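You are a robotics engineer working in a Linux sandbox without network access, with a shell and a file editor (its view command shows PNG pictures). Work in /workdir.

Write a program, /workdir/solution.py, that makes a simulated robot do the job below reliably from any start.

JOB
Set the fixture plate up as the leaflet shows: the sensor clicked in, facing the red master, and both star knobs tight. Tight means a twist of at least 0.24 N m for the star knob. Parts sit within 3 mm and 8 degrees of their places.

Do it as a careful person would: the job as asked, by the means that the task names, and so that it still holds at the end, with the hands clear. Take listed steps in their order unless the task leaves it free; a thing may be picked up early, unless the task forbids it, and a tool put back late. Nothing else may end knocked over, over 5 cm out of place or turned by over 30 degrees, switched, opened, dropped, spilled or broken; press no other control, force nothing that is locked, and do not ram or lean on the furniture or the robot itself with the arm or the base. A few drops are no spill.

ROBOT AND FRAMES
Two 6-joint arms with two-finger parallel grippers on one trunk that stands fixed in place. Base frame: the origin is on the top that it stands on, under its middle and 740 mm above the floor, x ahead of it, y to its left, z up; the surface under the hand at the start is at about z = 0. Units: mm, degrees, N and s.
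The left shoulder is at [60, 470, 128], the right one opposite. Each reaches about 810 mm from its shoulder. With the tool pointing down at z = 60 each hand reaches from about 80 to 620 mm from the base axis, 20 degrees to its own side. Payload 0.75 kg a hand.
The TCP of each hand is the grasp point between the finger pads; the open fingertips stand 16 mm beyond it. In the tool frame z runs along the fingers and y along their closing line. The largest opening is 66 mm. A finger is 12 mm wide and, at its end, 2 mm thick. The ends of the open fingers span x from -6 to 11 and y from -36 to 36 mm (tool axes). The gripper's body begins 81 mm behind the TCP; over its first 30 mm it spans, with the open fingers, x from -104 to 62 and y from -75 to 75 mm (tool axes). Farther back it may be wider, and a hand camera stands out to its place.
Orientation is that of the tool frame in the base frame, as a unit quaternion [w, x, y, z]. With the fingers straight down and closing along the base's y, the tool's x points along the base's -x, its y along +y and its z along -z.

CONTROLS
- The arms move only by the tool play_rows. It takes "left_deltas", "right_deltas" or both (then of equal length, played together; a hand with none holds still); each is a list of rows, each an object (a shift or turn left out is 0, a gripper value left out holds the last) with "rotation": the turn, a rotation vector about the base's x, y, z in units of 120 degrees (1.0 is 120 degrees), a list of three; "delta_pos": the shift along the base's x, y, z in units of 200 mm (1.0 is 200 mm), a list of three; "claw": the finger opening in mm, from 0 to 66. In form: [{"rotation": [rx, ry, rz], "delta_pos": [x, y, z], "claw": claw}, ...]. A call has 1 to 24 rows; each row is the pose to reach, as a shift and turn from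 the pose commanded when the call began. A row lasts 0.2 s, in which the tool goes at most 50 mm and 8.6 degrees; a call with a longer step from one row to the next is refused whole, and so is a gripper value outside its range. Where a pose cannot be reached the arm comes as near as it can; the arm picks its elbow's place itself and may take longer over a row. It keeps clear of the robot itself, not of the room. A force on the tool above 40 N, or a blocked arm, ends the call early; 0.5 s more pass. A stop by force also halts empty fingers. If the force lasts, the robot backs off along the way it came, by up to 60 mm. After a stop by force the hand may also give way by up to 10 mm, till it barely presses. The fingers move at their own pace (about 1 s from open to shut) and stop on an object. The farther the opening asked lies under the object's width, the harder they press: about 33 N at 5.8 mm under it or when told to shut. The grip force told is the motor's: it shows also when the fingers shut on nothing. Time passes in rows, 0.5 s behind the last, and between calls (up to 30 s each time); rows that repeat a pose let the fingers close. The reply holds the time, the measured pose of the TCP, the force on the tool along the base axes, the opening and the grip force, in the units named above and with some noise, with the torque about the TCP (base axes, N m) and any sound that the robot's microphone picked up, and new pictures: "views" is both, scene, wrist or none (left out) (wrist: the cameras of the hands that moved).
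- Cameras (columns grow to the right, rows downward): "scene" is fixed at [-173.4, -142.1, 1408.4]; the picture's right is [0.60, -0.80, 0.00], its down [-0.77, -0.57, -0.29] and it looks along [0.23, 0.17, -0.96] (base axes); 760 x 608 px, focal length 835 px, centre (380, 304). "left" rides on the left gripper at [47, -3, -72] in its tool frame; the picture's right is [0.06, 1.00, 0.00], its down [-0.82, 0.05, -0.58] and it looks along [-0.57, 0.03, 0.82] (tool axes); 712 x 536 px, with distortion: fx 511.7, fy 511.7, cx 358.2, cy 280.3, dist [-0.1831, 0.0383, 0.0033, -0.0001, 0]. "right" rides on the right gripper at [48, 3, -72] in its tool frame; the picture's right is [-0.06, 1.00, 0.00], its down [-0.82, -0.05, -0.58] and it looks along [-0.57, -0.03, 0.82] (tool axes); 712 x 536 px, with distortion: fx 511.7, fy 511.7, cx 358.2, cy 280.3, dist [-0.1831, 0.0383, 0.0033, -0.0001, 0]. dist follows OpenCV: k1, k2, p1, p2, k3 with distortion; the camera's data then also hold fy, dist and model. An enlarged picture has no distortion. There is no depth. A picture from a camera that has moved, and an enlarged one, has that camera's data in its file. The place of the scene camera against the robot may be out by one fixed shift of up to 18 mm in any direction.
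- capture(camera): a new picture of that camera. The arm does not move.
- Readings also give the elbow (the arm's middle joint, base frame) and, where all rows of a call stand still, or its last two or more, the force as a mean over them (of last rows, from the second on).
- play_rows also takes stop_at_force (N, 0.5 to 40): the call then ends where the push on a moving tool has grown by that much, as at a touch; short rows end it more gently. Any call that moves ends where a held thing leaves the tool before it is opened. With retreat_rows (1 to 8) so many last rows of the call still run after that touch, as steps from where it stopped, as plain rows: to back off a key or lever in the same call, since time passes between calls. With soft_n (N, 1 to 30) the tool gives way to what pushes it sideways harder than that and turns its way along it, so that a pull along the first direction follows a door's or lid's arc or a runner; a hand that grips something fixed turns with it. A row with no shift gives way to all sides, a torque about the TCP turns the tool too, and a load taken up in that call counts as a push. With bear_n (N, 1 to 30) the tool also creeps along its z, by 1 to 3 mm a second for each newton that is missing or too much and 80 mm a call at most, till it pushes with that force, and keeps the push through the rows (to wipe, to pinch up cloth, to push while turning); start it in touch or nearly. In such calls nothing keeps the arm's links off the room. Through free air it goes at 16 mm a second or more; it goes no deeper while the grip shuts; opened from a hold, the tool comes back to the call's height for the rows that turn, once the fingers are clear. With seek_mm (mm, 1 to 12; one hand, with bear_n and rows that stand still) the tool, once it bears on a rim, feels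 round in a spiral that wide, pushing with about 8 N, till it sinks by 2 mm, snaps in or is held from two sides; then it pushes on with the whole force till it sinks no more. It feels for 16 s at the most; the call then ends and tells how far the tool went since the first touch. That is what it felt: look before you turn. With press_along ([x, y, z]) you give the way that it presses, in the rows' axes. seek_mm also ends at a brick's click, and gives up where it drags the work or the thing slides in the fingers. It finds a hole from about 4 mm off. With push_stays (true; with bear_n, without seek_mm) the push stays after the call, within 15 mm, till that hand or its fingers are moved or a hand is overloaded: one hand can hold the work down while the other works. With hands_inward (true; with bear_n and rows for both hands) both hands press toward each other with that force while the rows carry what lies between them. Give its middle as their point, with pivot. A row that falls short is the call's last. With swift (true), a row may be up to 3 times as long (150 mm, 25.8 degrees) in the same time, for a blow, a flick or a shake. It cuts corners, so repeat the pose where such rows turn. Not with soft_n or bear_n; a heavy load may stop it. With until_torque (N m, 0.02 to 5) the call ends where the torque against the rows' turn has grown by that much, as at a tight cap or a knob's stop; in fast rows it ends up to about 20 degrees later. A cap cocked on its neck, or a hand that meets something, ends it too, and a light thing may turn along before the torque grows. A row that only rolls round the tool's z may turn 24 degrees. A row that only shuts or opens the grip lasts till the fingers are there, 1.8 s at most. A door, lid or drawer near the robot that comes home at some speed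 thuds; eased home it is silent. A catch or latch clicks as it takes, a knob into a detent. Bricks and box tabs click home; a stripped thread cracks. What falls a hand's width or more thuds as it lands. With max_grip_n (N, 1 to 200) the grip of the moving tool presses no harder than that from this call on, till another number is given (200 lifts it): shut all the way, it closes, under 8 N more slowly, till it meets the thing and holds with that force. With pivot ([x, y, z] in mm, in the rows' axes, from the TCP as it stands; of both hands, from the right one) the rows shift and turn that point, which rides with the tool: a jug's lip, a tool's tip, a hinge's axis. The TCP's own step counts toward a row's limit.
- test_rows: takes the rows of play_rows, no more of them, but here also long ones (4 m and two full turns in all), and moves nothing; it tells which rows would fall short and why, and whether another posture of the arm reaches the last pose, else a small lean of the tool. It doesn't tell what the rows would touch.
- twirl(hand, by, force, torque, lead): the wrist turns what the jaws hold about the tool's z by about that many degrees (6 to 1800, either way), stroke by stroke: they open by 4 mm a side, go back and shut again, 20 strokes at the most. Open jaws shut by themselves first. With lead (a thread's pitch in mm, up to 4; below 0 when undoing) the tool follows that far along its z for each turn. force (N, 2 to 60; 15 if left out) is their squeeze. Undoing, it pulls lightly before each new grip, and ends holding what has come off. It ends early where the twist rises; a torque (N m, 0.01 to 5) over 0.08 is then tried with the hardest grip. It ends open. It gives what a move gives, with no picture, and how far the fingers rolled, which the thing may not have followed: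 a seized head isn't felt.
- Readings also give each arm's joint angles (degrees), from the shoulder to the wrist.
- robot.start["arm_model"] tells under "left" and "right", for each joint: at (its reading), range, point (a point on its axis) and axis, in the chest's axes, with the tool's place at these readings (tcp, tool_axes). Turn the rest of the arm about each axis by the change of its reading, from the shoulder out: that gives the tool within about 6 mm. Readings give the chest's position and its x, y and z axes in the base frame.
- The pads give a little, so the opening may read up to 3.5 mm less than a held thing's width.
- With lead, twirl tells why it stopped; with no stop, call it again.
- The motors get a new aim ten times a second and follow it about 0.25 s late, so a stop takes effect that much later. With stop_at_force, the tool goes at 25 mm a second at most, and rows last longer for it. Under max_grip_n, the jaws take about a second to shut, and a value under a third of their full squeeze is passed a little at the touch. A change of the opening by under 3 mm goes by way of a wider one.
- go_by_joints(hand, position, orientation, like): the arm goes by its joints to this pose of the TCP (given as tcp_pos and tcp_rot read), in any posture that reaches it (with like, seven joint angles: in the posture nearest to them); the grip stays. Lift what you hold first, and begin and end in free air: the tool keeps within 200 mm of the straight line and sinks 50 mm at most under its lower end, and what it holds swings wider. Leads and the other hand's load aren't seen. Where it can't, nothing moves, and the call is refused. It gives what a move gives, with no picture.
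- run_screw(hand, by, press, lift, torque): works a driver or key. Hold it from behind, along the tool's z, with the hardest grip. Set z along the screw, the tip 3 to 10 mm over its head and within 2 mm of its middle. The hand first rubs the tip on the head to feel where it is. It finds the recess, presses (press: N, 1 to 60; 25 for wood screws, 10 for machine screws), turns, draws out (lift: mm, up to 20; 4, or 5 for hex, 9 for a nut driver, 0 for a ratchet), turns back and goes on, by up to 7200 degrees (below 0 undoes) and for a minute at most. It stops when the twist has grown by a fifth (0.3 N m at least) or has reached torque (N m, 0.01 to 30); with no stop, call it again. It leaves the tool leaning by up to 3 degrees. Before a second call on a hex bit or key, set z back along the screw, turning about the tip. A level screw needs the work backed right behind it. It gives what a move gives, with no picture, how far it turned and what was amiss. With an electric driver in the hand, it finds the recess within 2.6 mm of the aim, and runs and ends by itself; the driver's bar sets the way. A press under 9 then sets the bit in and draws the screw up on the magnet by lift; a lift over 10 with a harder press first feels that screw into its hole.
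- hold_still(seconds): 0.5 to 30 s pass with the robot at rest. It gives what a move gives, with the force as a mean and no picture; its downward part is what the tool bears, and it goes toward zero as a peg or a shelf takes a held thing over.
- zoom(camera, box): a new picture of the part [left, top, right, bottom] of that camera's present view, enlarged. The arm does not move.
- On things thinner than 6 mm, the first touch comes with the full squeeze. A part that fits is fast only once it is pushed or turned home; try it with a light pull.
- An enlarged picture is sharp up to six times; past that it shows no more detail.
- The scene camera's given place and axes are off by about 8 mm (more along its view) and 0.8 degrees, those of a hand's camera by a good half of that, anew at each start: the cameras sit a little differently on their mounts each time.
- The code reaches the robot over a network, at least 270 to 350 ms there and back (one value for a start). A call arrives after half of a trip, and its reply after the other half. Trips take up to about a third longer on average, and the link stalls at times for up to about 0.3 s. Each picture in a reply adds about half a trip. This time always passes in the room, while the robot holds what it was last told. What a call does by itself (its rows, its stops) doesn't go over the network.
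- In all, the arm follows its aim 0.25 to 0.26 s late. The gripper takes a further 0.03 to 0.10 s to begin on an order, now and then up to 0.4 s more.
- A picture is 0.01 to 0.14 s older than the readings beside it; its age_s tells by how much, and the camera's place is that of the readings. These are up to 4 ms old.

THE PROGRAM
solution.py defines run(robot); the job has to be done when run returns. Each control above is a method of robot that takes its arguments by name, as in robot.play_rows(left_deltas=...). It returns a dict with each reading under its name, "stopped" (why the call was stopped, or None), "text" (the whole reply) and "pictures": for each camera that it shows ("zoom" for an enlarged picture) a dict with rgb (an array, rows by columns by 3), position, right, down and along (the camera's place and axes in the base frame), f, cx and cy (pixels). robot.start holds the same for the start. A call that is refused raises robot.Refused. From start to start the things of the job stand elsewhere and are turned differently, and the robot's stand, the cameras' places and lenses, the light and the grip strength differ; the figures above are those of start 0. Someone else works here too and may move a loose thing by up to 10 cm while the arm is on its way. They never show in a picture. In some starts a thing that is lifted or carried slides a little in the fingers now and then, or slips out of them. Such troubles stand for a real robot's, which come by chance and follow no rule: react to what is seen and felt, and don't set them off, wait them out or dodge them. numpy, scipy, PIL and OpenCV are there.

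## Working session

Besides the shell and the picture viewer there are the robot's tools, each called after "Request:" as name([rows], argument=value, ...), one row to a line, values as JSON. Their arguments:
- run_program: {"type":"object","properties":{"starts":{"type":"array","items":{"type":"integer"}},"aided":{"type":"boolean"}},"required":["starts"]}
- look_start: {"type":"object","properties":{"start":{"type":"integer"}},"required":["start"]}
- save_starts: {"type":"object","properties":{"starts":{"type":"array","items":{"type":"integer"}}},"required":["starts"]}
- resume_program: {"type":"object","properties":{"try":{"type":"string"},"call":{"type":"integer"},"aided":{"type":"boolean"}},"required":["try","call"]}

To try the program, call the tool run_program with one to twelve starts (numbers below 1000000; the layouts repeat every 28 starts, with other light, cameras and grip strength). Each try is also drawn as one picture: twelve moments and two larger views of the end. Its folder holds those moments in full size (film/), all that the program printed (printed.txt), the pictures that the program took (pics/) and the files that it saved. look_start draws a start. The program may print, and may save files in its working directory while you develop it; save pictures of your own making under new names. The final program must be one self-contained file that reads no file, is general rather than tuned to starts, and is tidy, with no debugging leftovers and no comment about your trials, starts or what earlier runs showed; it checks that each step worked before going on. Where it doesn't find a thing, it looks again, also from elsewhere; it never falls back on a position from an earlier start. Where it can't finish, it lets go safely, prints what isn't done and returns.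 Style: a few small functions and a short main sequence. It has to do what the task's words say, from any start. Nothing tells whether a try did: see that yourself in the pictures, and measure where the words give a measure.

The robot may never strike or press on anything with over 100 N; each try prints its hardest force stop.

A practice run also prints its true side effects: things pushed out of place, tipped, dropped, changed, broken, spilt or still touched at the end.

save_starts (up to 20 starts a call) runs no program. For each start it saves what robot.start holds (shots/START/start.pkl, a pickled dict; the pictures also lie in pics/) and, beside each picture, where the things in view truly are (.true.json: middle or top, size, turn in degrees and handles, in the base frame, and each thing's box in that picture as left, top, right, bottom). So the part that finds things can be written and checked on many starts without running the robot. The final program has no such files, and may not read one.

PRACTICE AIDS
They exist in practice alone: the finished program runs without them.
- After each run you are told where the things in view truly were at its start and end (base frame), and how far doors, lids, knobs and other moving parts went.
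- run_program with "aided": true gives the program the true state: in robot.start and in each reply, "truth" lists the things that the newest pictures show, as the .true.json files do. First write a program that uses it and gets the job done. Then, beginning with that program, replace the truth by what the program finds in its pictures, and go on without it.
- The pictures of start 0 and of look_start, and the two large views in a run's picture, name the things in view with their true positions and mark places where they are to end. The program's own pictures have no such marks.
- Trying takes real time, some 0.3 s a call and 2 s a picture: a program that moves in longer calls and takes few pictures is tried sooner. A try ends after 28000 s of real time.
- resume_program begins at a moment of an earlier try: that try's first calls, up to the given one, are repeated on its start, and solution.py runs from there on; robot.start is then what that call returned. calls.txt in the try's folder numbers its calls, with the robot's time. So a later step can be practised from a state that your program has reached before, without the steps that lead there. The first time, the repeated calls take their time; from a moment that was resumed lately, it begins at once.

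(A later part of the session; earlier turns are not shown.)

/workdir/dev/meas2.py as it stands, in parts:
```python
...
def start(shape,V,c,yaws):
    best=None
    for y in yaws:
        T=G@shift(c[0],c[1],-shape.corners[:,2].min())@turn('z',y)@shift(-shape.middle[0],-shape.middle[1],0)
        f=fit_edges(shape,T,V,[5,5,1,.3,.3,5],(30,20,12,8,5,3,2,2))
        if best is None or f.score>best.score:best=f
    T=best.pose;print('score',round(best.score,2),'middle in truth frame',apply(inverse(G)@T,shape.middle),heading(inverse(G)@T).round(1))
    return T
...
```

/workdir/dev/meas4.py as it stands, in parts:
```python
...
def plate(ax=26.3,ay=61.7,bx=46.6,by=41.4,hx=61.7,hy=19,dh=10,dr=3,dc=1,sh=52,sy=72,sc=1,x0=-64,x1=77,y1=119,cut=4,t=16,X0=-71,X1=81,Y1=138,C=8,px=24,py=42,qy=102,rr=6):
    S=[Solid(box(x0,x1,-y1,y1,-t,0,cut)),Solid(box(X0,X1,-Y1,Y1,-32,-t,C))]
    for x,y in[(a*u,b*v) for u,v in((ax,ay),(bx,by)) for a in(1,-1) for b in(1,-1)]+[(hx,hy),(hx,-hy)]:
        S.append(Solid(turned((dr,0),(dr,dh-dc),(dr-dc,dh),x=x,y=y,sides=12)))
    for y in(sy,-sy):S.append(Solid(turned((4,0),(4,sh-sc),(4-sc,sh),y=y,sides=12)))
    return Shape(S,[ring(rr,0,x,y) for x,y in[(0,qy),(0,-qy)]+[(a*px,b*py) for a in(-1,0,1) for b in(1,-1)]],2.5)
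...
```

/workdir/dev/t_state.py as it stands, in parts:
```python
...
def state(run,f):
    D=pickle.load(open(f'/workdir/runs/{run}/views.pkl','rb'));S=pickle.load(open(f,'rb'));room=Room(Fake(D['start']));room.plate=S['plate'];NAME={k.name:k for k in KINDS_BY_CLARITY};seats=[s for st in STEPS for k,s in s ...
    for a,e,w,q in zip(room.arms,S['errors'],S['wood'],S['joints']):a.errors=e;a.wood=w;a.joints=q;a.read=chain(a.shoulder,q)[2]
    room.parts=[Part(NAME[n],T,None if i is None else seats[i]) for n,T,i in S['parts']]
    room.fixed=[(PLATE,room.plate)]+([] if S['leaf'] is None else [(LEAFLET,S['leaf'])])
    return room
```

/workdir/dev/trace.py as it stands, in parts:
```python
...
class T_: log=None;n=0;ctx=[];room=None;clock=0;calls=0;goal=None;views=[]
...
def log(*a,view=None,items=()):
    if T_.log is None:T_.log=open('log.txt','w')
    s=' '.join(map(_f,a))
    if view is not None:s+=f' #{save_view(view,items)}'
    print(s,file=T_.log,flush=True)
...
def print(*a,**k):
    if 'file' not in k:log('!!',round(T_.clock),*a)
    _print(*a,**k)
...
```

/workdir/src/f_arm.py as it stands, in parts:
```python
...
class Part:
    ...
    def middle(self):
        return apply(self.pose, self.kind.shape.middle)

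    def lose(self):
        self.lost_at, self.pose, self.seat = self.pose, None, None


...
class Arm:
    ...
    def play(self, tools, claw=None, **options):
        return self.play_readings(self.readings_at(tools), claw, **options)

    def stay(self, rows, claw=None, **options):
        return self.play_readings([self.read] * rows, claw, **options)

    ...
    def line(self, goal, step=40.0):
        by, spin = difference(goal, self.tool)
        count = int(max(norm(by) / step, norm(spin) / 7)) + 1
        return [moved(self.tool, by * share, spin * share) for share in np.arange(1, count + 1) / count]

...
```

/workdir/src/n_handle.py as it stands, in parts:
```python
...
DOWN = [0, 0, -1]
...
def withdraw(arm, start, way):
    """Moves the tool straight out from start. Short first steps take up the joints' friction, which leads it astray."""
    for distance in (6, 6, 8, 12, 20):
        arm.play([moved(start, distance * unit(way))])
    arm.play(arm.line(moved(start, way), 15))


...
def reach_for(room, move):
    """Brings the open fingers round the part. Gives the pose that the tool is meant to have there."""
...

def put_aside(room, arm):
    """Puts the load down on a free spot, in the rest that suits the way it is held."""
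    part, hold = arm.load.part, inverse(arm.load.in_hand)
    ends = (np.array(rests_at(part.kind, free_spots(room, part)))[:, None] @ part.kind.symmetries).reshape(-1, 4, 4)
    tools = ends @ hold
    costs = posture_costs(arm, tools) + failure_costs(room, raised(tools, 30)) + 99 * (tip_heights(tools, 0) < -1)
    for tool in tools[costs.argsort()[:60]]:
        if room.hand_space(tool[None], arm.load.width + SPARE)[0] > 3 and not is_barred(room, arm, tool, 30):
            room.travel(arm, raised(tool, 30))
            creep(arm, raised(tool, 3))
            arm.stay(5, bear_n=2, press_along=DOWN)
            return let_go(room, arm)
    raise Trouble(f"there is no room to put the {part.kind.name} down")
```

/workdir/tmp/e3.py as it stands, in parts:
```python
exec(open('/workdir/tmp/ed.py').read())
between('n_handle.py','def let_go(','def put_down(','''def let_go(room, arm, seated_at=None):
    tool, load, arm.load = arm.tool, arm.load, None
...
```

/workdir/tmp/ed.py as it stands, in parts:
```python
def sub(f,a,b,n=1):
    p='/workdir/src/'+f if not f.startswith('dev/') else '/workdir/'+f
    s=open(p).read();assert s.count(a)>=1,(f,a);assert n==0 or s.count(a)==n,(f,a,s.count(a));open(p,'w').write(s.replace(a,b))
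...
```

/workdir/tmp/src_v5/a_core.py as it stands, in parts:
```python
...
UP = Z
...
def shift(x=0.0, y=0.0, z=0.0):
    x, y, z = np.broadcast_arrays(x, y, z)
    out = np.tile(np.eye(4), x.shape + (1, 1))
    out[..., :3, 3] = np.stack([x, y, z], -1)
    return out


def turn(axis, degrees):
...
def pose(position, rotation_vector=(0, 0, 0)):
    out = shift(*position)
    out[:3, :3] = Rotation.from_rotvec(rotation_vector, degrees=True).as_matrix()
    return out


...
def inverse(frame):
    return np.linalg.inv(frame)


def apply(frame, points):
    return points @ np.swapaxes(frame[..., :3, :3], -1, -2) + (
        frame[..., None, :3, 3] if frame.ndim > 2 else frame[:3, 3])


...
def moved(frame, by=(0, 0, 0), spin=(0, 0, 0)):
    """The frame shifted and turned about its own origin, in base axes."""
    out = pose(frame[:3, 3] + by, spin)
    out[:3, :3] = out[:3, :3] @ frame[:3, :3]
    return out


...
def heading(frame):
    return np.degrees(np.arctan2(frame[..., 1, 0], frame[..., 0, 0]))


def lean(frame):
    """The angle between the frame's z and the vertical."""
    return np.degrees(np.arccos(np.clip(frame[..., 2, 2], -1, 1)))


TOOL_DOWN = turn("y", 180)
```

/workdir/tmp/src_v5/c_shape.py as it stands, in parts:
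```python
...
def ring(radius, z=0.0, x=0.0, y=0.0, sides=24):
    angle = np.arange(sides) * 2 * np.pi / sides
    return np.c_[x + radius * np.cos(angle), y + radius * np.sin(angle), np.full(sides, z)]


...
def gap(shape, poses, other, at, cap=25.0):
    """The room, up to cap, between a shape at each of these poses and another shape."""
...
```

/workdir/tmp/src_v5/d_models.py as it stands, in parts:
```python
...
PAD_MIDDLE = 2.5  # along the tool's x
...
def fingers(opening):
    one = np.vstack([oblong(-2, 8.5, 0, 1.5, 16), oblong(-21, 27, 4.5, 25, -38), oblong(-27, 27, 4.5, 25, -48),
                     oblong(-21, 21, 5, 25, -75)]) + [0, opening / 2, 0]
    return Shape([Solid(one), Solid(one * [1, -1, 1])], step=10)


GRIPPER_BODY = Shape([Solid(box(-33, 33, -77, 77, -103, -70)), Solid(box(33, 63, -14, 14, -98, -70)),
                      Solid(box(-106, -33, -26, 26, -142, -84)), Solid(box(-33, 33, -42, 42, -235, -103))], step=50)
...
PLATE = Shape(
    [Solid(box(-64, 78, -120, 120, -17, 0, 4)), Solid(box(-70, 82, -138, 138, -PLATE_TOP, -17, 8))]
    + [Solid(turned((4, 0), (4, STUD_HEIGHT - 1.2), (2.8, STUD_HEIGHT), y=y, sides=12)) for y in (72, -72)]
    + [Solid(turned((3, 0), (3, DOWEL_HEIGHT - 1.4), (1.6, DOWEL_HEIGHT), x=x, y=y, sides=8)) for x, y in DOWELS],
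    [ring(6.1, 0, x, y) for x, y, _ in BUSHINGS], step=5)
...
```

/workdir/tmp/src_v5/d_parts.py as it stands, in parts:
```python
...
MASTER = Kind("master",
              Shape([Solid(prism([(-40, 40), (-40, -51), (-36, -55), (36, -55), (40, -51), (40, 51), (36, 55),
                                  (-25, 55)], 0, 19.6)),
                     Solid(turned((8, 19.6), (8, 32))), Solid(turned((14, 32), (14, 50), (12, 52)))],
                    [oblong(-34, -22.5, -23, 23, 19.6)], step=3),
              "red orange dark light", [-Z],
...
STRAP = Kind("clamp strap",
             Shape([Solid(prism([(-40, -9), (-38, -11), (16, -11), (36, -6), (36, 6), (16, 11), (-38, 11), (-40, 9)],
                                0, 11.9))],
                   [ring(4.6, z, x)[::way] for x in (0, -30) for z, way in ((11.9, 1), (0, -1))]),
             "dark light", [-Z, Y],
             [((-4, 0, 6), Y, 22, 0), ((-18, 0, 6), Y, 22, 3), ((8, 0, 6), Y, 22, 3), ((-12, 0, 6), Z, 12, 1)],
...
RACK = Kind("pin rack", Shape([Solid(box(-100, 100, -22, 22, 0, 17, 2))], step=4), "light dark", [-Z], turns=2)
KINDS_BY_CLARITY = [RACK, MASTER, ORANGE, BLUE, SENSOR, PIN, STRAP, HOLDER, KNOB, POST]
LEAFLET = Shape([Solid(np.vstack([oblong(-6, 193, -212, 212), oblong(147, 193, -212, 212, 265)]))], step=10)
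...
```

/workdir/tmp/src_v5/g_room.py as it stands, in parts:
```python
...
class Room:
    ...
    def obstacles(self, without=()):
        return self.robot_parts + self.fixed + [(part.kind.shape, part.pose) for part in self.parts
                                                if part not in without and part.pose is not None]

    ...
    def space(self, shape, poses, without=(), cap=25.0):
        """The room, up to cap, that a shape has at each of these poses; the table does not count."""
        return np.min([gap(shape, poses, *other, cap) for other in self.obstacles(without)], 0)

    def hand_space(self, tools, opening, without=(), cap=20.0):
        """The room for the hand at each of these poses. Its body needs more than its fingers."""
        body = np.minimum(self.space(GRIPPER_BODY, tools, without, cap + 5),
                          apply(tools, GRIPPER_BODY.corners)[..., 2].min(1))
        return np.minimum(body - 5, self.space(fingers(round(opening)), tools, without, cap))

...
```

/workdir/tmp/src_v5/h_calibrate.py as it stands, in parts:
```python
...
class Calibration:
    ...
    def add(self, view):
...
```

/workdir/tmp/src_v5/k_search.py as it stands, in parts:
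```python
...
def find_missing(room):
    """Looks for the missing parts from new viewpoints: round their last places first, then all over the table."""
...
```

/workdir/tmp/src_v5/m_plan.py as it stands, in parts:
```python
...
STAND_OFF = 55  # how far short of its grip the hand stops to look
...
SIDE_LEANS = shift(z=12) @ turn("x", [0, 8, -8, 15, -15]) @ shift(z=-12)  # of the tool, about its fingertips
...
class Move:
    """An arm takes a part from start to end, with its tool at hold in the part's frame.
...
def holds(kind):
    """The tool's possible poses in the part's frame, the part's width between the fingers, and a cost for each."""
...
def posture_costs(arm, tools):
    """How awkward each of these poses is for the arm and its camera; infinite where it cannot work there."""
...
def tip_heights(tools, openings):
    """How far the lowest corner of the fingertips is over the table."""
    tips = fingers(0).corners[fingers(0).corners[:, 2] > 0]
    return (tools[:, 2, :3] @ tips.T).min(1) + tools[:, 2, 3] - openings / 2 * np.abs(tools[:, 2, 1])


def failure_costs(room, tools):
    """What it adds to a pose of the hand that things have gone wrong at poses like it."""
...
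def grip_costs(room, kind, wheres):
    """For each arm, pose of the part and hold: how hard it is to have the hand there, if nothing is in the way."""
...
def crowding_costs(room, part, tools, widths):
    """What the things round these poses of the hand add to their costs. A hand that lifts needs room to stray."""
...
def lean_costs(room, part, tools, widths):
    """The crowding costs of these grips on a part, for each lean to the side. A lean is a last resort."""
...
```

```bash
cd /workdir && cp -r src tmp/src_v6 && cat src/m_plan.py && cat src/g_room.py && cat dev/t_state.py
```

```text
# ---------------------------------------------------------------- planning moves

STAND_OFF = 55  # how far short of its grip the hand stops to look
SPARE = 9  # how much wider than a part the fingers open beside it
STOP_COST = 6  # for putting a part down to grip it anew
SIDE_LEANS = shift(z=12) @ turn("x", [0, 8, -8, 15, -15]) @ shift(z=-12)  # of the tool, about its fingertips


@dataclass
class Move:
    """An arm takes a part from start to end, with its tool at hold in the part's frame.

    The tool comes to the part at way_in; from a lean to one side, the fingers turn the part as they shut."""
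    cost: float
    arm: Arm
    part: Part
    start: np.ndarray
    end: np.ndarray
    hold: np.ndarray
    way_in: np.ndarray
    width: float
    final: bool


@functools.lru_cache(maxsize=None)
def holds(kind):
    """The tool's possible poses in the part's frame, the part's width between the fingers, and a cost for each."""
    rows, pad = [], 0 if kind is KNOB else PAD_MIDDLE
    for (middle, closing, width, cost), side in itertools.product(kind.grips, (1, -1) if kind.turns % 2 else (1,)):
        across = side * np.array(closing)
        along = X if abs(across[2]) > 0.5 else -Z
        frame = shift(*middle)
        frame[:3, :3] = np.array([np.cross(across, along), across, along]).T
        rows += [(frame @ turn("y", angle) @ shift(-pad, 0, -depth), width, cost + (depth / 9) ** 2)
                 for angle in np.arange(0, 360, 7.5) for depth in (2, 5, 8, 11, 13)]
    poses, widths, costs = map(np.array, zip(*rows))
    clear = gap(GRIPPER_BODY, poses, kind.shape, np.eye(4), 6) > 5
    for width in set(widths):
        own = widths == width
        clear[own] &= gap(fingers(width + 6), poses[own], kind.shape, np.eye(4), 1) > 0.8
    return poses[clear], widths[clear], costs[clear]


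def posture_costs(arm, tools):
    """How awkward each of these poses is for the arm and its camera; infinite where it cannot work there."""
    room = np.min([joint_room(arm.rough_joints(poses)) + extra for poses, extra in (
        (tools, 0), (tools @ shift(z=-STAND_OFF), 2), (raised(tools, 40), 2))], 0)
    forearm = tools[:, :2, 3] - WRIST_TO_TCP * tools[:, :2, 2] - arm.shoulder[:2]
    share = np.clip(forearm @ -arm.shoulder[:2] / norm(forearm) ** 2, 0, 1)
    from_trunk = norm(arm.shoulder[:2] + share[:, None] * forearm)
    slant = 180 - lean(tools @ arm.mount)
    costs = ((180 - lean(tools)) / 25) ** 2 + (np.maximum(slant - 35, 0) / 25) ** 2 + np.maximum(14 - room, 0) / 4
    return np.where((room > 3) & (from_trunk > 85), costs, np.inf)


def tip_heights(tools, openings):
    """How far the lowest corner of the fingertips is over the table."""
    tips = fingers(0).corners[fingers(0).corners[:, 2] > 0]
    return (tools[:, 2, :3] @ tips.T).min(1) + tools[:, 2, 3] - openings / 2 * np.abs(tools[:, 2, 1])


def failure_costs(room, tools):
    """What it adds to a pose of the hand that things have gone wrong at poses like it."""
    costs = np.zeros(len(tools))
    for failed in room.failures:
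        alike = np.einsum("tij,ij->t", tools[:, :3, :3], failed[:3, :3]) > 1 + 2 * np.cos(np.radians(30))
        costs += 1.5 * (alike & (norm(tools[:, :3, 3] - failed[:3, 3]) < 90))
    return costs


def grip_costs(room, kind, wheres):
    """For each arm, pose of the part and hold: how hard it is to have the hand there, if nothing is in the way."""
    poses, _, hold_costs = holds(kind)
    up = np.einsum("wi,hij->whj", wheres[:, 2], poses)
    where, hold = np.nonzero((up[..., 2] < -0.6) & (np.abs(up[..., 1]) < 0.3))
    tools = wheres[where] @ poses[hold]
    over_table = tip_heights(tools, 36)
    common = np.where(over_table > 0.5, np.maximum(3 - over_table, 0), np.inf) + 30 * np.abs(tools[:, 2, 1])
    common += failure_costs(room, tools)
    costs = np.full((len(room.arms), *up.shape[:2]), np.inf)
    costs[:, where, hold] = [common + hold_costs[hold] / 2 + posture_costs(arm, tools) for arm in room.arms]
    return costs


def crowding_costs(room, part, tools, widths):
    """What the things round these poses of the hand add to their costs. A hand that lifts needs room to stray."""
    space, lifted = np.zeros((2, len(tools)))
    for width in set(widths):
        own = tools[widths == width]
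        space[widths == width] = np.min([room.hand_space(own @ shift(z=-back), width + spare, [part], 4)
                                         for back, spare in ((0, 0), (0, SPARE), (STAND_OFF, SPARE))], 0)
        lifted[widths == width] = room.hand_space(own @ shift(z=-9), width + SPARE, [part], 9)
    return np.where(space > 0.3, (4 - space) ** 2 / 3 + (9 - lifted) ** 2 / 20, np.inf)


def lean_costs(room, part, tools, widths):
    """The crowding costs of these grips on a part, for each lean to the side. A lean is a last resort."""
    costs = np.full((len(SIDE_LEANS), len(tools)), np.inf)
    costs[0] = crowding_costs(room, part, tools, widths)
    for i, side_lean in enumerate(SIDE_LEANS[1:], 1):
        leaning = tools @ side_lean
        tried = (costs[0] > 3) & (tip_heights(leaning, widths + SPARE) > 0.5)
        costs[i, tried] = crowding_costs(room, part, leaning[tried], widths[tried]) + 2 + lean(side_lean) / 8
    return costs


def is_barred(room, arm, tool, width):
    """Whether a pose of the hand is too near to the robot's own body."""
    if min(gap(shape, tool[None], *other, 60)[0] for shape in (GRIPPER_BODY, fingers(width))
           for other in room.robot_parts) >= 60:
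        return False
    room.make_way(arm)
    return not arm.may_go_to(tool @ shift(z=2), width + SPARE)


def free_spots(room, part):
    """Clear places on the table where the part can be put down: two for both arms, and one near each."""
    cells = grid((70, -330), (470, 330), 0, 10).reshape(-1, 3)
    space = np.full(len(cells), 100.0)
    for shape, at in room.obstacles([part]):
        for solid, z in itertools.product(shape.solids, (3, 18, 40)):
            space = np.minimum(space, solid.distance(apply(inverse(at), cells + z * UP)))
    space -= part.kind.shape.radius
    reach = np.array([norm(cells[:, :2] - arm.shoulder[:2]) for arm in room.arms])
    spots = []
    for distance in (reach.max(0), reach.max(0), *np.abs(reach - 380) + 380):
        merit = np.where(space > 8, np.minimum(space, 35) - 0.25 * np.maximum(distance - 450, 0), -np.inf)
        if np.isfinite(merit.max()):
            spots.append(cells[merit.argmax()])
            space[norm(cells - spots[-1]) < 60] = 0
    return spots


def rests_at(kind, spots):
    return [shift(*spot) @ turn("z", yaw) @ rest for spot in spots for rest in kind.rests
            for yaw in np.arange(0, 360 / (kind.turns if abs(rest[2, 2]) > 0.99 else 1), 22.5)]


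def cheapest(costs, at_ends, between):
    """The cost of getting from each pose to an end, with two stops at most. costs is by arm, pose and hold."""
    to_go = at_ends
    for _ in range(2):
        onward = (costs + (costs + to_go[:, None]).min(1, keepdims=True)).min((0, 2))
        to_go = np.where(between, onward + STOP_COST, at_ends)
    return to_go[:, None]


def plan_move(room, parts, goals, stops=()):
    """The first move on the best way that brings one of these like parts to one of the goals, or None.

    The hand's room is checked only for those grips that lie on the best ways so far."""
    kind, (poses, widths, _) = parts[0].kind, holds(parts[0].kind)
    wheres = np.array([*(part.pose for part in parts), *goals, *stops])[:, None] @ kind.symmetries
    role = np.repeat(["start", "goal", "stop"], [len(parts), len(goals), len(stops)])
    table = grip_costs(room, kind, wheres.reshape(-1, 4, 4)).reshape(2, *wheres.shape[:2], -1)
    if kind is KNOB:
        table[:, role == "goal"] += np.where(poses[:, 2, 2] < -0.999, 0, np.inf)
    unchecked = np.ones(table.shape[1:], bool)
    is_ruled_out = functools.lru_cache(None)(lambda grip: is_barred(
        room, room.arms[grip[0]], wheres[grip[1:3]] @ poses[grip[3]], widths[grip[3]]))
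    while True:
        costs = table.min(2)
        so_far, to_go = (cheapest(costs, np.where(role == end, 0, np.inf), role == "stop") for end in ("start", "goal"))
        onward, hither = ((costs + way).min(1, keepdims=True) for way in (to_go, so_far))
        rest = np.minimum(so_far + onward, to_go + hither)
        through = np.where(unchecked, (table + rest[:, :, None]).min(0), np.inf)
        total = costs[:, :len(parts), None] + (costs + to_go)[:, None]
        if not np.isfinite(total.min()):
            return None
        if through.min() > total.min() + 1e-6:
            hand, start, end, hold = np.unravel_index(total.argmin(), total.shape)
            grips = [(hand, start, hold), (hand, end, hold)]
            if role[end] == "stop":
                next_hand, next_hold = divmod((costs[:, end] + onward[:, 0]).argmin(), len(poses))
                grips.append((next_hand, end, next_hold))
            grips = [(a, w, table[a, w, :, h].argmin(), h) for a, w, h in grips]
            barred = next(filter(is_ruled_out, grips), None)
            if not barred:
                begin, finish = (wheres[grip[1:3]] for grip in grips[:2])
                way_in = SIDE_LEANS[lean_costs(room, parts[start], begin @ poses[[hold]], widths[[hold]]).argmin()]
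                return Move(total.min(), room.arms[hand], parts[start], begin, finish, poses[hold],
                            poses[hold] @ way_in, widths[hold], role[end] == "goal")
            table[barred] = np.inf
            continue
        best = np.argpartition(through.ravel(), 60)[:60]
        where, symmetry, hold = np.unravel_index(best[unchecked.ravel()[best]], unchecked.shape)
        owners = np.where(where < len(parts), where, -1)
        for owner in set(owners):
            w, s, h = (index[owners == owner] for index in (where, symmetry, hold))
            grips = wheres[w, s] @ poses[h], widths[h]
            table[:, w, s, h] += (lean_costs(room, parts[owner], *grips).min(0) if owner >= 0 else
                                  crowding_costs(room, parts[0] if len(parts) == 1 else None, *grips))
        unchecked[where, symmetry, hold] = False


def best_move(room, parts, goals):
    """The best move that brings one of the parts to one of the goals, or to a stop on the way; else None."""
    moves = [plan_move(room, parts, goals)]
    if not moves[0] or moves[0].cost > STOP_COST + 3:
        moves += [plan_move(room, [part], goals, rests_at(part.kind, free_spots(room, part))) for part in parts]
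    return min(filter(None, moves), key=lambda move: move.cost, default=None)


# ---------------------------------------------------------------- getting about

class Room:
    """What stands on the table, and the ways that the arms can take between those things."""

    def __init__(self, robot):
        self.arms = [Arm(robot, hand) for hand in HANDS]
        self.robot_parts = [(TRUNK, np.eye(4))] + [(ARM_FOOT, shift(*arm.shoulder[:2])) for arm in self.arms]
        self.fixed = [(UNSEEN, np.eye(4))]
        self.plate = None
        self.parts = [Part(kind) for step in STEPS for kind, _ in step] + [Part(RACK)]
        self.working = None
        self.failures = []  # poses of a tool at which something went wrong
        self.random = np.random.default_rng(0)

    def obstacles(self, without=()):
        return self.robot_parts + self.fixed + [(part.kind.shape, part.pose) for part in self.parts
                                                if part not in without and part.pose is not None]

    def near(self, where, without=()):
        """What stands round a pose, and may hide a part of what is there."""
        return [(shape, at) for shape, at in self.obstacles(without)
                if norm(apply(at, shape.middle) - where[:3, 3]) < shape.radius + 100]

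    def missing(self):
        carried = [arm.load.part for arm in self.arms if arm.load]
        return [part for part in self.parts if part.pose is None and part not in carried]

    def space(self, shape, poses, without=(), cap=25.0):
        """The room, up to cap, that a shape has at each of these poses; the table does not count."""
        return np.min([gap(shape, poses, *other, cap) for other in self.obstacles(without)], 0)

    def hand_space(self, tools, opening, without=(), cap=20.0):
        """The room for the hand at each of these poses. Its body needs more than its fingers."""
        body = np.minimum(self.space(GRIPPER_BODY, tools, without, cap + 5),
                          apply(tools, GRIPPER_BODY.corners)[..., 2].min(1))
        return np.minimum(body - 5, self.space(fingers(round(opening)), tools, without, cap))

    def is_free(self, arm, path, opening):
        """Whether a path keeps well clear of everything; at its ends it may be as close as they are."""
        room = np.minimum(self.hand_space(path, opening), path[:, 2, 3] - 20)
        if arm.load:
            shape, poses = arm.load.part.kind.shape, path @ arm.load.in_hand
            room = np.min([room, self.space(shape, poses), apply(poses, shape.corners)[..., 2].min(1)], 0)
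        gone = np.cumsum(np.r_[0, norm(np.diff(path[:, :3, 3], axis=0))])
        needed = np.minimum(room[0] + 0.15 * gone, room[-1] + 0.15 * (gone[-1] - gone)) - 3
        return (room > np.minimum(needed, 16)).all()

    def paths(self, arm, goal):
        """Ways to the goal by the joints: the direct one, then ever higher and wider ones."""
        start, end = arm.joints, arm.joints_for(goal)
        yield arm.joint_path([start, end])
        for attempt in range(200):
            stops = [arm.joints_for(raised(tool, (25, 50, 90, 140)[attempt % 4])) for tool in (arm.tool, goal)]
            stops.insert(1, np.mean(stops, 0))
            stray = self.random.normal(size=(3, 6)) * [0.2, 0.3, 0.3, 0.1, 0.3, 0.6] * min(attempt // 4 * 8, 80)
            stops = np.clip(stops + stray * [[0.4], [1], [0.4]], JOINT_LOW, JOINT_HIGH)
            straight = np.maximum(min(EASY_ELBOW, start[2], end[2]) - stops[:, 2:3], 0)
            stops += straight * [0, -0.5, 1, 0, 0, 0]
            yield arm.joint_path([start, *stops, end])

    def make_way(self, arm):
        if self.working not in (None, arm):
            self.park(self.working)

    def travel(self, arm, goal, claw=None):
        """Takes the hand through free air to the goal; the other arm makes way first."""
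        self.make_way(arm)
        for first in range(3):
            if arm.joints[2] < JOINT_LOW[2] - 4:
                arm.bend_elbow()
            paths = itertools.islice(self.paths(arm, goal), 8 * first, None)
            path = next((path for path in paths if self.is_free(arm, path, max(arm.width, claw or 0))), None)
            if path is None:
                break
            self.working = arm
            if arm.follow(path[1:], claw):
                return
        self.failures.append(goal)
        raise Trouble(f"the {arm.hand} arm finds no way to {goal[:3, 3].round()}")

    def park(self, arm):
        side = np.sign(arm.shoulder[1])
        self.working = arm
        self.travel(arm, shift(arm.shoulder[0] + 290, arm.shoulder[1] + 30 * side, 230) @ TOOL_DOWN)
        self.working = None

    def viewpoints(self, arm, targets, distances, count=600, steepest=40):
        """Random free poses from which the arm's camera sees one of the targets above its fingers."""
        draw = self.random.uniform
        axes = (turn("z", draw(-180, 180, count)) @ turn("y", 47 - draw(0, steepest, count))
                @ turn("x", draw(-20, 20, count)) @ TOOL_DOWN)
        back = arm.mount[:3, 3] + np.outer(draw(*distances, count), unit(arm.mount[:3, :3] @ [0, -0.22, 1]))
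        tools = shift(*self.random.choice(targets, count).T) @ axes @ shift(*-back.T)
        joints = arm.joints_for(tools)
        tools = tools[(joint_room(joints) > 4) & (joints[:, 2] > EASY_ELBOW)]
        return tools[self.hand_space(tools, OPEN) > 15] if len(tools) else tools

    def look_from(self, arm, tool):
        """A picture from this pose, or from as near to it as the arm gets."""
        try:
            self.travel(arm, tool, OPEN)
        except Trouble as trouble:
            print(f"Looking round: {trouble}.")
        arm.open_view = arm.look()
        return arm.open_view


def travel_order(arm, tools):
    """The poses in an order that keeps the joints' way short."""
    joints, here, left = arm.joints_for(np.array(tools)), arm.joints, list(range(len(tools)))
    while left:
        nearest = min(left, key=lambda i: np.abs(joints[i] - here).max())
        left.remove(nearest)
        here = joints[nearest]
        yield tools[nearest]
exec(open('/workdir/dev/fake.py').read())
def state(run,f):
    D=pickle.load(open(f'/workdir/runs/{run}/views.pkl','rb'));S=pickle.load(open(f,'rb'));room=Room(Fake(D['start']));room.plate=S['plate'];NAME={k.name:k for k in KINDS_BY_CLARITY};seats=[s for st in STEPS for k,s in st]
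    for a,e,w,q in zip(room.arms,S['errors'],S['wood'],S['joints']):a.errors=e;a.wood=w;a.joints=q;a.read=chain(a.shoulder,q)[2]
    room.parts=[Part(NAME[n],T,None if i is None else seats[i]) for n,T,i in S['parts']]
    room.fixed=[(PLATE,room.plate)]+([] if S['leaf'] is None else [(LEAFLET,S['leaf'])])
    return room
```

View /workdir/runs/025_start130/film.png

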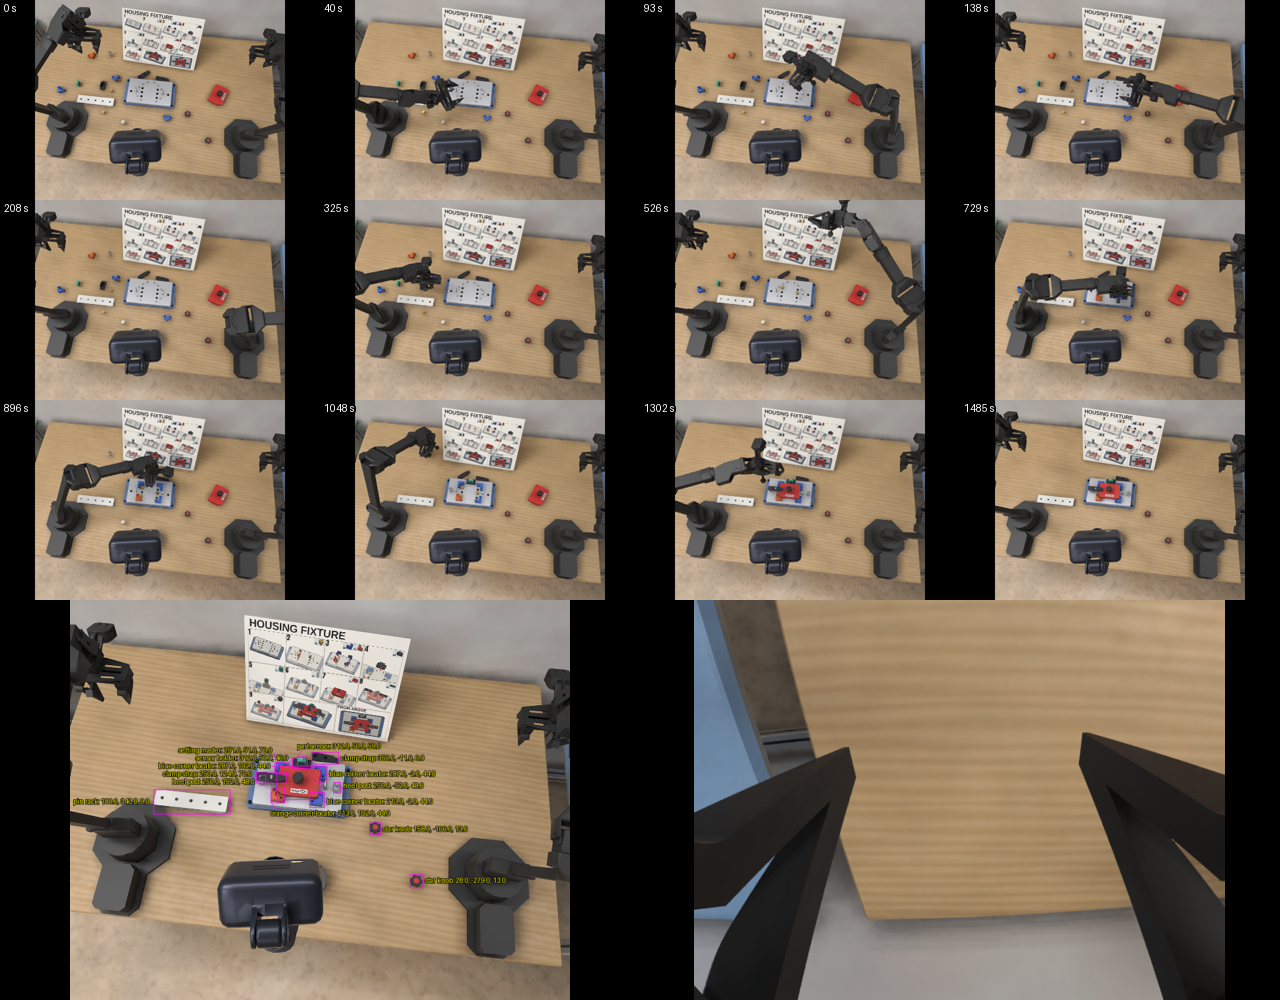

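```bash
cd /workdir && cat src/d_models.py && sed -n 1,119p src/c_shape.py | grep -n "def \|class " && ls runs/025_start130/s*.pkl | tail -3 && cat > tmp/t130.py <<'EOF'
exec(open('/workdir/dev/t_state.py').read())
import glob
room=state('025_start130',sorted(glob.glob('/workdir/runs/025_start130/s*.pkl'))[-1])
part=[p for p in room.parts if p.kind is STRAP and p.seat is None][0]
print(part.pose[:3,3],heading(part.pose),room.plate[:3,3],heading(room.plate))
poses,widths,_=holds(STRAP)
c=grip_costs(room,STRAP,part.pose[None])[:,0]
ok=np.isfinite(c).any(0);print(ok.sum())
tools=part.pose@poses[ok];w=widths[ok]
L=lean_costs(room,part,tools,w);print(np.isfinite(L).sum(1))
names={id(k.shape):k.name for k in KINDS_BY_CLARITY};names[id(PLATE)]='plate';names[id(LEAFLET)]='leaf'
for i,sl in enumerate(SIDE_LEANS):
    T=tools@sl;sp=np.min([room.hand_space(T@shift(z=-b),22+s,[part],4) for b,s in((0,0),(0,9),(55,9))],0)
    for j in np.argsort(-sp)[:3]:
        why=[(names.get(id(sh),'?'),round(float(gap(fingers(31),T[j][None],sh,at,9)[0]),1),round(float(gap(GRIPPER_BODY,T[j][None],sh,at,14)[0])-5,1)) for sh,at in room.obstacles([part])]
        print(i,round(sp[j],1),T[j][:3,3].round(),T[j][:3,2].round(2),c[:,ok][:,j].round(1),tip_heights(T[j][None],31).round(1),[x for x in why if min(x[1:])<4])
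EOF
export OMP_NUM_THREADS=1 OPENBLAS_NUM_THREADS=1; python3 tmp/t130.py
```

```text
# ---------------------------------------------------------------- the robot and the plate

PAD_MIDDLE = 2.5  # along the tool's x


@functools.lru_cache(maxsize=None)
def fingers(opening):
    one = np.vstack([oblong(-2, 8.5, 0, 1.5, 16), oblong(-21, 27, 4.5, 25, -38), oblong(-27, 27, 4.5, 25, -48),
                     oblong(-21, 21, 5, 25, -75)]) + [0, opening / 2, 0]
    return Shape([Solid(one), Solid(one * [1, -1, 1])], step=10)


GRIPPER_BODY = Shape([Solid(box(-33, 33, -77, 77, -103, -70)), Solid(box(33, 63, -14, 14, -98, -70)),
                      Solid(box(-106, -33, -26, 26, -142, -84)), Solid(box(-33, 33, -42, 42, -235, -103))], step=50)
ARM_FOOT = Shape([Solid(box(-102, 102, -102, 102, 0, 5, 59)), Solid(turned((66, 5), (66, 170), sides=12)),
                  Solid(box(-215, -66, -65, 65, 0, 80))], step=50)
TRUNK = Shape([Solid(turned((47, 0), (47, 50), sides=12)), Solid(turned((30, 50), (30, 800), sides=12))], step=50)
# Where things may stand, as long as the table has not been looked over.
UNSEEN = Shape([Solid(box(-100, 900, -900, 900, 0, 95)),
                Solid(np.vstack([oblong(400, 900, -500, 500), oblong(600, 900, -500, 500, 290)]))], step=500)

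PLATE_TOP, DOWEL_HEIGHT, STUD_HEIGHT = 32.0, 11.0, 52.0
BUSHINGS = np.array([(x, y, 0.0) for x in (-24, 0, 24) for y in (42, -42)] + [(0, 102, 0), (0, -102, 0)])
DOWELS = [(a * x, b * y) for x, y in ((26.5, 62), (47, 41.5)) for a in (1, -1) for b in (1, -1)] + [(62, 19), (62, -19)]
PLATE = Shape(
    [Solid(box(-64, 78, -120, 120, -17, 0, 4)), Solid(box(-70, 82, -138, 138, -PLATE_TOP, -17, 8))]
    + [Solid(turned((4, 0), (4, STUD_HEIGHT - 1.2), (2.8, STUD_HEIGHT), y=y, sides=12)) for y in (72, -72)]
    + [Solid(turned((3, 0), (3, DOWEL_HEIGHT - 1.4), (1.6, DOWEL_HEIGHT), x=x, y=y, sides=8)) for x, y in DOWELS],
    [ring(6.1, 0, x, y) for x, y, _ in BUSHINGS], step=5)
PLATE_FACE = Shape(PLATE.solids[:1], step=50)
5:def ring(radius, z=0.0, x=0.0, y=0.0, sides=24):
10:def oblong(x0, x1, y0, y1, z=0.0, cut=0.0):
17:def prism(outline, z0, z1):
21:def box(x0, x1, y0, y1, z0, z1, cut=0.0):
25:def turned(*profile, x=0.0, y=0.0, sides=24):
30:def edge_samples(start, end, normal_a, normal_b, step):
37:class Solid:
40:    def __init__(self, corners):
48:    def edges(self, step):
55:    def distance(self, points):
59:    def hides(self, points, eye):
67:class Shape:
70:    def __init__(self, solids, marks=(), step=1.5):
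88:    def seen_edges(self, eye):
97:    def hides(self, points, eye):
106:def gap(shape, poses, other, at, cap=25.0):
runs/025_start130/s23.pkl
runs/025_start130/s24.pkl
runs/025_start130/s25.pkl
[353.07 -12.58   0.  ] -96.84697507742258 [251.32  49.82  32.  ] 0.24360381737954695
72
[0 0 0 0 0]
0 -4.0 [354.  -4.  19.] [-0.02 -0.13 -0.99] [1.7 inf] [2.4] [('plate', -4.0, 9.0), ('sensor holder', 0.0, 9.0), ('sensor', 4.0, -1.0)]
0 -4.0 [353.  -9.  19.] [-0.02 -0.13 -0.99] [ 2. inf] [2.2] [('plate', -4.0, 9.0), ('sensor holder', 0.0, 9.0)]
0 -4.0 [355.   3.  19.] [ 0.  0. -1.] [2.5 2.5] [3.] [('plate', -4.0, 9.0), ('sensor holder', -3.0, 9.0), ('sensor', 3.0, 5.0)]
1 0.0 [355.  -8.  19.] [-0.17 -0.24 -0.96] [3.2 inf] [-0.7] [('plate', 0.0, 9.0), ('sensor holder', 1.0, 9.0), ('sensor', 6.0, 0.0)]
1 0.0 [357.   3.  17.] [-0.14  0.02 -0.99] [4.2 4.2] [-1.3] [('plate', 0.0, 9.0), ('sensor holder', 2.0, 9.0)]
1 0.0 [356.   1.  18.] [-0.12  0.14 -0.98] [inf 3.2] [0.1] [('plate', 0.0, 9.0)]
2 0.0 [356.  -3.  18.] [-0.17 -0.24 -0.96] [2.5 inf] [-0.3] [('plate', 0.0, 9.0), ('sensor holder', 0.0, 9.0), ('sensor', 6.0, 0.0)]
2 0.0 [357.   8.  19.] [-0.14  0.02 -0.99] [2.5 2.7] [0.7] [('plate', 0.0, 9.0), ('sensor holder', 2.0, 9.0)]
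2 0.0 [358.  12.  17.] [-0.18 -0.36 -0.91] [4.8 inf] [-0.6] [('plate', 1.0, 9.0), ('sensor holder', 0.0, 9.0), ('sensor', 5.0, 2.0)]
3 3.0 [359.   7.  19.] [-0.3  -0.34 -0.89] [6.2 inf] [-3.] [('plate', 3.0, 9.0)]
3 2.0 [358.   2.  19.] [-0.26  0.03 -0.97] [2.5 2.5] [-1.3] [('plate', 2.0, 9.0)]
3 2.0 [358.   6.  19.] [-0.29 -0.22 -0.93] [4.7 inf] [-2.6] [('plate', 2.0, 9.0)]
4 2.0 [359.  12.  17.] [-0.3  -0.34 -0.89] [4.8 inf] [-2.4] [('plate', 2.0, 9.0)]
4 2.0 [359.   7.  19.] [-0.26  0.03 -0.97] [2.5 2.7] [-1.3] [('plate', 2.0, 9.0)]
4 2.0 [359.  11.  18.] [-0.29 -0.22 -0.93] [ 4. inf] [-2.2] [('plate', 2.0, 9.0)]
```

```bash
cd /workdir && sed -n 100,119p src/c_shape.py && cat src/k_search.py | sed -n 150,232p
```

```text
            near = norm(np.cross(rays, solid.middle - eye)) < solid.radius
            if near.any():
                hidden[near] |= solid.hides(points[near], eye)
        return hidden


def gap(shape, poses, other, at, cap=25.0):
    """The room, up to cap, between a shape at each of these poses and another shape."""
    there = inverse(at) @ poses
    room = np.full(len(poses), cap)
    if norm(apply(there, shape.middle[None]) - other.middle).min() > shape.radius + other.radius + cap:
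        return room
    back = inverse(there)
    for mine, theirs in itertools.product(shape.solids, other.solids):
        near = np.maximum(theirs.distance(apply(there, mine.middle[None]))[:, 0] - mine.radius,
                          mine.distance(apply(back, theirs.middle[None]))[:, 0] - theirs.radius) < room
        if near.any():
            room[near] = np.min([room[near], theirs.distance(apply(there[near], mine.frame)).min(1),
                                 mine.distance(apply(back[near], theirs.frame)).min(1)], 0)
    return room
    pattern[10:-10, 15:] = 1
    for yaw in np.arange(-20, 20.1, 1):
        spin = cv2.getRotationMatrix2D((65, 310), yaw, 1)
        match = cv2.matchTemplate(cv2.warpAffine(solid, spin, solid.shape[::-1]), pattern, cv2.TM_CCORR)
        _, merit, _, at = cv2.minMaxLoc(match)
        if merit > best[0]:
            at = cv2.invertAffineTransform(spin) @ [at[0] + 14.5, at[1] + 114.5, 1]
            best = merit, shift(*(points[0, 0, :2] + 2 * at)) @ turn("z", yaw)
    return best[1] if best[0] > 0.4 * pattern.size else None


def is_vacant(room, point):
    """Whether a part can have its middle here: not inside the plate, nor where another has its own."""
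    depth = -min(slab.distance(apply(inverse(room.plate), point)) for slab in PLATE.solids[:2])
    return depth < 3 and all(part.pose is None or norm(part.middle - point) > 12 for part in room.parts)


def find_parts(room, search, low, high, floor):
    """Looks between two corners for the parts whose place is not known."""
    for kind in KINDS_BY_CLARITY:
        spots = itertools.islice(search.spots(kind, low, high, floor), 25)
        for part in [part for part in room.missing() if part.kind is kind]:
            for fit in filter(None, (search.find(kind, spot, floor) for spot in spots)):
                if fit.score > 0.45 and is_vacant(room, apply(fit.pose, kind.shape.middle)):
                    part.pose, part.lost_at = kind.settled(fit.pose), None
                    search.leave_out(kind.shape, part.pose)
                    break


def settlings(kind, where):
    """Poses that a part may have in a place that it was put in: deeper or less deep, and a knob turned."""
    return [raised(where, height) @ turn("z", yaw) for height in (0, 5, -5)
            for yaw in (range(0, 60, 15) if kind is KNOB else [0])]


def find_where_lost(room, views):
    """Looks whether missing parts are after all where they were last known to be."""
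    for part in room.missing():
        if part.lost_at is not None:
            fit = max((fit_edges(part.kind.shape, start, views, [2, 2, 3, 2, 2, 6], slack=0.5,
                                 blockers=room.near(start)) for start in settlings(part.kind, part.lost_at)),
                      key=lambda fit: fit.score)
            if fit.score > 0.45:
                part.pose, part.lost_at = part.kind.settled(fit.pose), None


def identify(room, views, cells):
    """Looks in the views for the missing parts: where they were, on the table, and then on the plate."""
    find_where_lost(room, views)
    find_parts(room, Search(views, room.obstacles()), cells.min(0)[:2] - 15, cells.max(0)[:2] + 15, 0)
    if room.missing():
        search = Search(views, [(shape, at) for shape, at in room.obstacles() if shape is not PLATE])
        search.see_through_plate(room.plate)
        corners = apply(room.plate, PLATE.corners)[:, :2]
        for floor in (PLATE_TOP, PLATE_TOP + 12, PLATE_TOP + 32):
            find_parts(room, search, corners.min(0), corners.max(0), floor)


def find_missing(room):
    """Looks for the missing parts from new viewpoints: round their last places first, then all over the table."""
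    table, views = table_cells(room), []
    for reach, looks in ((130, 2), (130, 4), (np.inf, 2), (np.inf, 4)):
        near = np.full(len(table), reach == np.inf)
        for part in room.missing():
            if part.lost_at is not None:
                near |= norm(table[:, :2] - part.lost_at[:2, 3]) < reach
        if room.missing() and near.any():
            views += survey(room, views, table[near], looks)
            if views:
                identify(room, views, table[near])


def get_bearings(room):
    """Calibrates the arms on the plate, and finds the leaflet and all parts."""
    views, cells = calibrate(room), table_cells(room)
    views += survey(room, views, cells, 2)
    for arm in room.arms:
        arm.wood = wood_chroma([view for view in views if view.arm is arm], cells)
    leaflet = find_leaflet(Search(views, room.robot_parts + [(PLATE, room.plate)]))
    room.fixed = [(PLATE, room.plate)] + ([] if leaflet is None else [(LEAFLET, leaflet)])
    identify(room, views, cells)
    if room.missing():
        identify(room, views + survey(room, views, cells, 4), cells)
```

```bash
cd /workdir && python3 - <<'EOF'
exec(open('/workdir/tmp/ed.py').read())
sub('m_plan.py','''def best_move(room, parts, goals):''','''def plan_drag(room, part):
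    """A move that drags a part toward open table with the shut fingertips on its top, or None."""
    shape, shares = part.kind.shape, np.linspace(0.2, 1, 5)
    way = max(ring(40), key=lambda way: room.space(shape, shift(*np.outer(way, shares)) @ part.pose, [part], 50).sum())
    top = shift(*apply(part.pose, part.kind.grips[0][0])[:2], apply(part.pose, shape.corners)[:, 2].max() + 4)
    leans = (turn("x", [0, 15, -15])[:, None] @ turn("y", [0, 20, -20])).reshape(-1, 1, 4, 4)
    tools = (top @ turn("z", np.arange(0, 360, 15)) @ leans @ TOOL_DOWN @ shift(-PAD_MIDDLE, 0, -16)).reshape(-1, 4, 4)
    costs = sum([posture_costs(arm, at) for arm in room.arms] + crowding_costs(room, part, at, np.full(len(at), 4))
                for at in (tools, shift(*way) @ tools)) + failure_costs(room, tools)
    for hand, i in zip(*np.unravel_index(costs.argsort(None)[:40], costs.shape)):
        if np.isfinite(costs[hand, i]) and not is_barred(room, room.arms[hand], tools[i], 4):
            hold = inverse(part.pose) @ tools[i]
            return Move(costs[hand, i], room.arms[hand], part, part.pose, moved(part.pose, way), hold, hold, 0, False)
    return None


def best_move(room, parts, goals):''')
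sub('n_handle.py','''def put_aside(room, arm):''','''def drag(room, move):
    arm, way = move.arm, move.end[:3, 3] - move.start[:3, 3]
    reach_for(room, move)
    arm.stay(3, 0)
    arm.stay(6, bear_n=4, press_along=DOWN)
    arm.play(arm.line(moved(arm.tool, way), 4), bear_n=4, press_along=DOWN)
    withdraw(arm, arm.tool, STAND_OFF * UP)
    move.part.pose = move.end


def put_aside(room, arm):''')
EOF
cat > dev/x_drag.py <<'EOF'

def set_up(room):
    parts=[p for p in room.parts if p.pose is not None and p.kind not in(RACK,MASTER)]
    seen=set();todo=[]
    for p in sorted(parts,key=lambda p:room.space(p.kind.shape,p.pose[None],[p],50)[0]):
        key=(p.kind.name,lean(p.pose)>30)
        if key not in seen or p.kind is STRAP:seen.add(key);todo.append(p)
    for p in todo:
        try:
            m=plan_drag(room,p)
            if not m:print('no drag',p.kind.name);continue
            a=p.middle.copy();l=lean(p.pose);T_.goal=m.start@m.hold;log('==',round(T_.clock),p.kind.name,m.cost,m.arm.hand)
            drag(room,m);want=p.middle.copy();p.lose();find_missing(room)
            print(p.kind.name,round(l),'from',a.round(),'want',(want-a).round(),'got',None if p.pose is None else ((p.middle-a).round(),round(lean(p.pose))))
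        except Trouble as t:
            print('trouble',p.kind.name,t);find_missing(room)
EOF
export OMP_NUM_THREADS=1 OPENBLAS_NUM_THREADS=1; dev/build.sh dev/trace.py dev/x_drag.py; cat > tmp/t130b.py <<'EOF'
exec(open('/workdir/dev/t_state.py').read())
import glob,time
room=state('025_start130',sorted(glob.glob('/workdir/runs/025_start130/s*.pkl'))[-1])
is_barred=lambda *a:False
for p in room.parts:
    if p.seat is None and p.kind is not RACK:
        t=time.time();m=plan_drag(room,p);T=m.start@m.hold;print(p.kind.name,m.cost,m.arm.hand,(m.end-m.start)[:3,3].round(),T[:3,3].round(),T[:3,2].round(2),round(time.time()-t,1))
EOF
head -5 dev/fake.py | cut -c1-200; python3 tmp/t130b.py
```

```text
exec(open('/workdir/dev/lib.py').read())
class Fake:
    def __init__(s,start): s.start=start
    def test_rows(s,**k): return dict(text='')
def load(run):
clamp strap 0.7623688720433063 left [39. 10.  0.] [352.  -4.  31.] [-0.07 -0.25 -0.97] 1.2
star knob 0.00015031616798191877 right [40.  0.  0.] [  31. -277.   44.] [ 0.  0. -1.] 0.2
star knob 0.00015031616798191877 right [40.  0.  0.] [ 163. -166.   44.] [ 0.  0. -1.] 0.4
```

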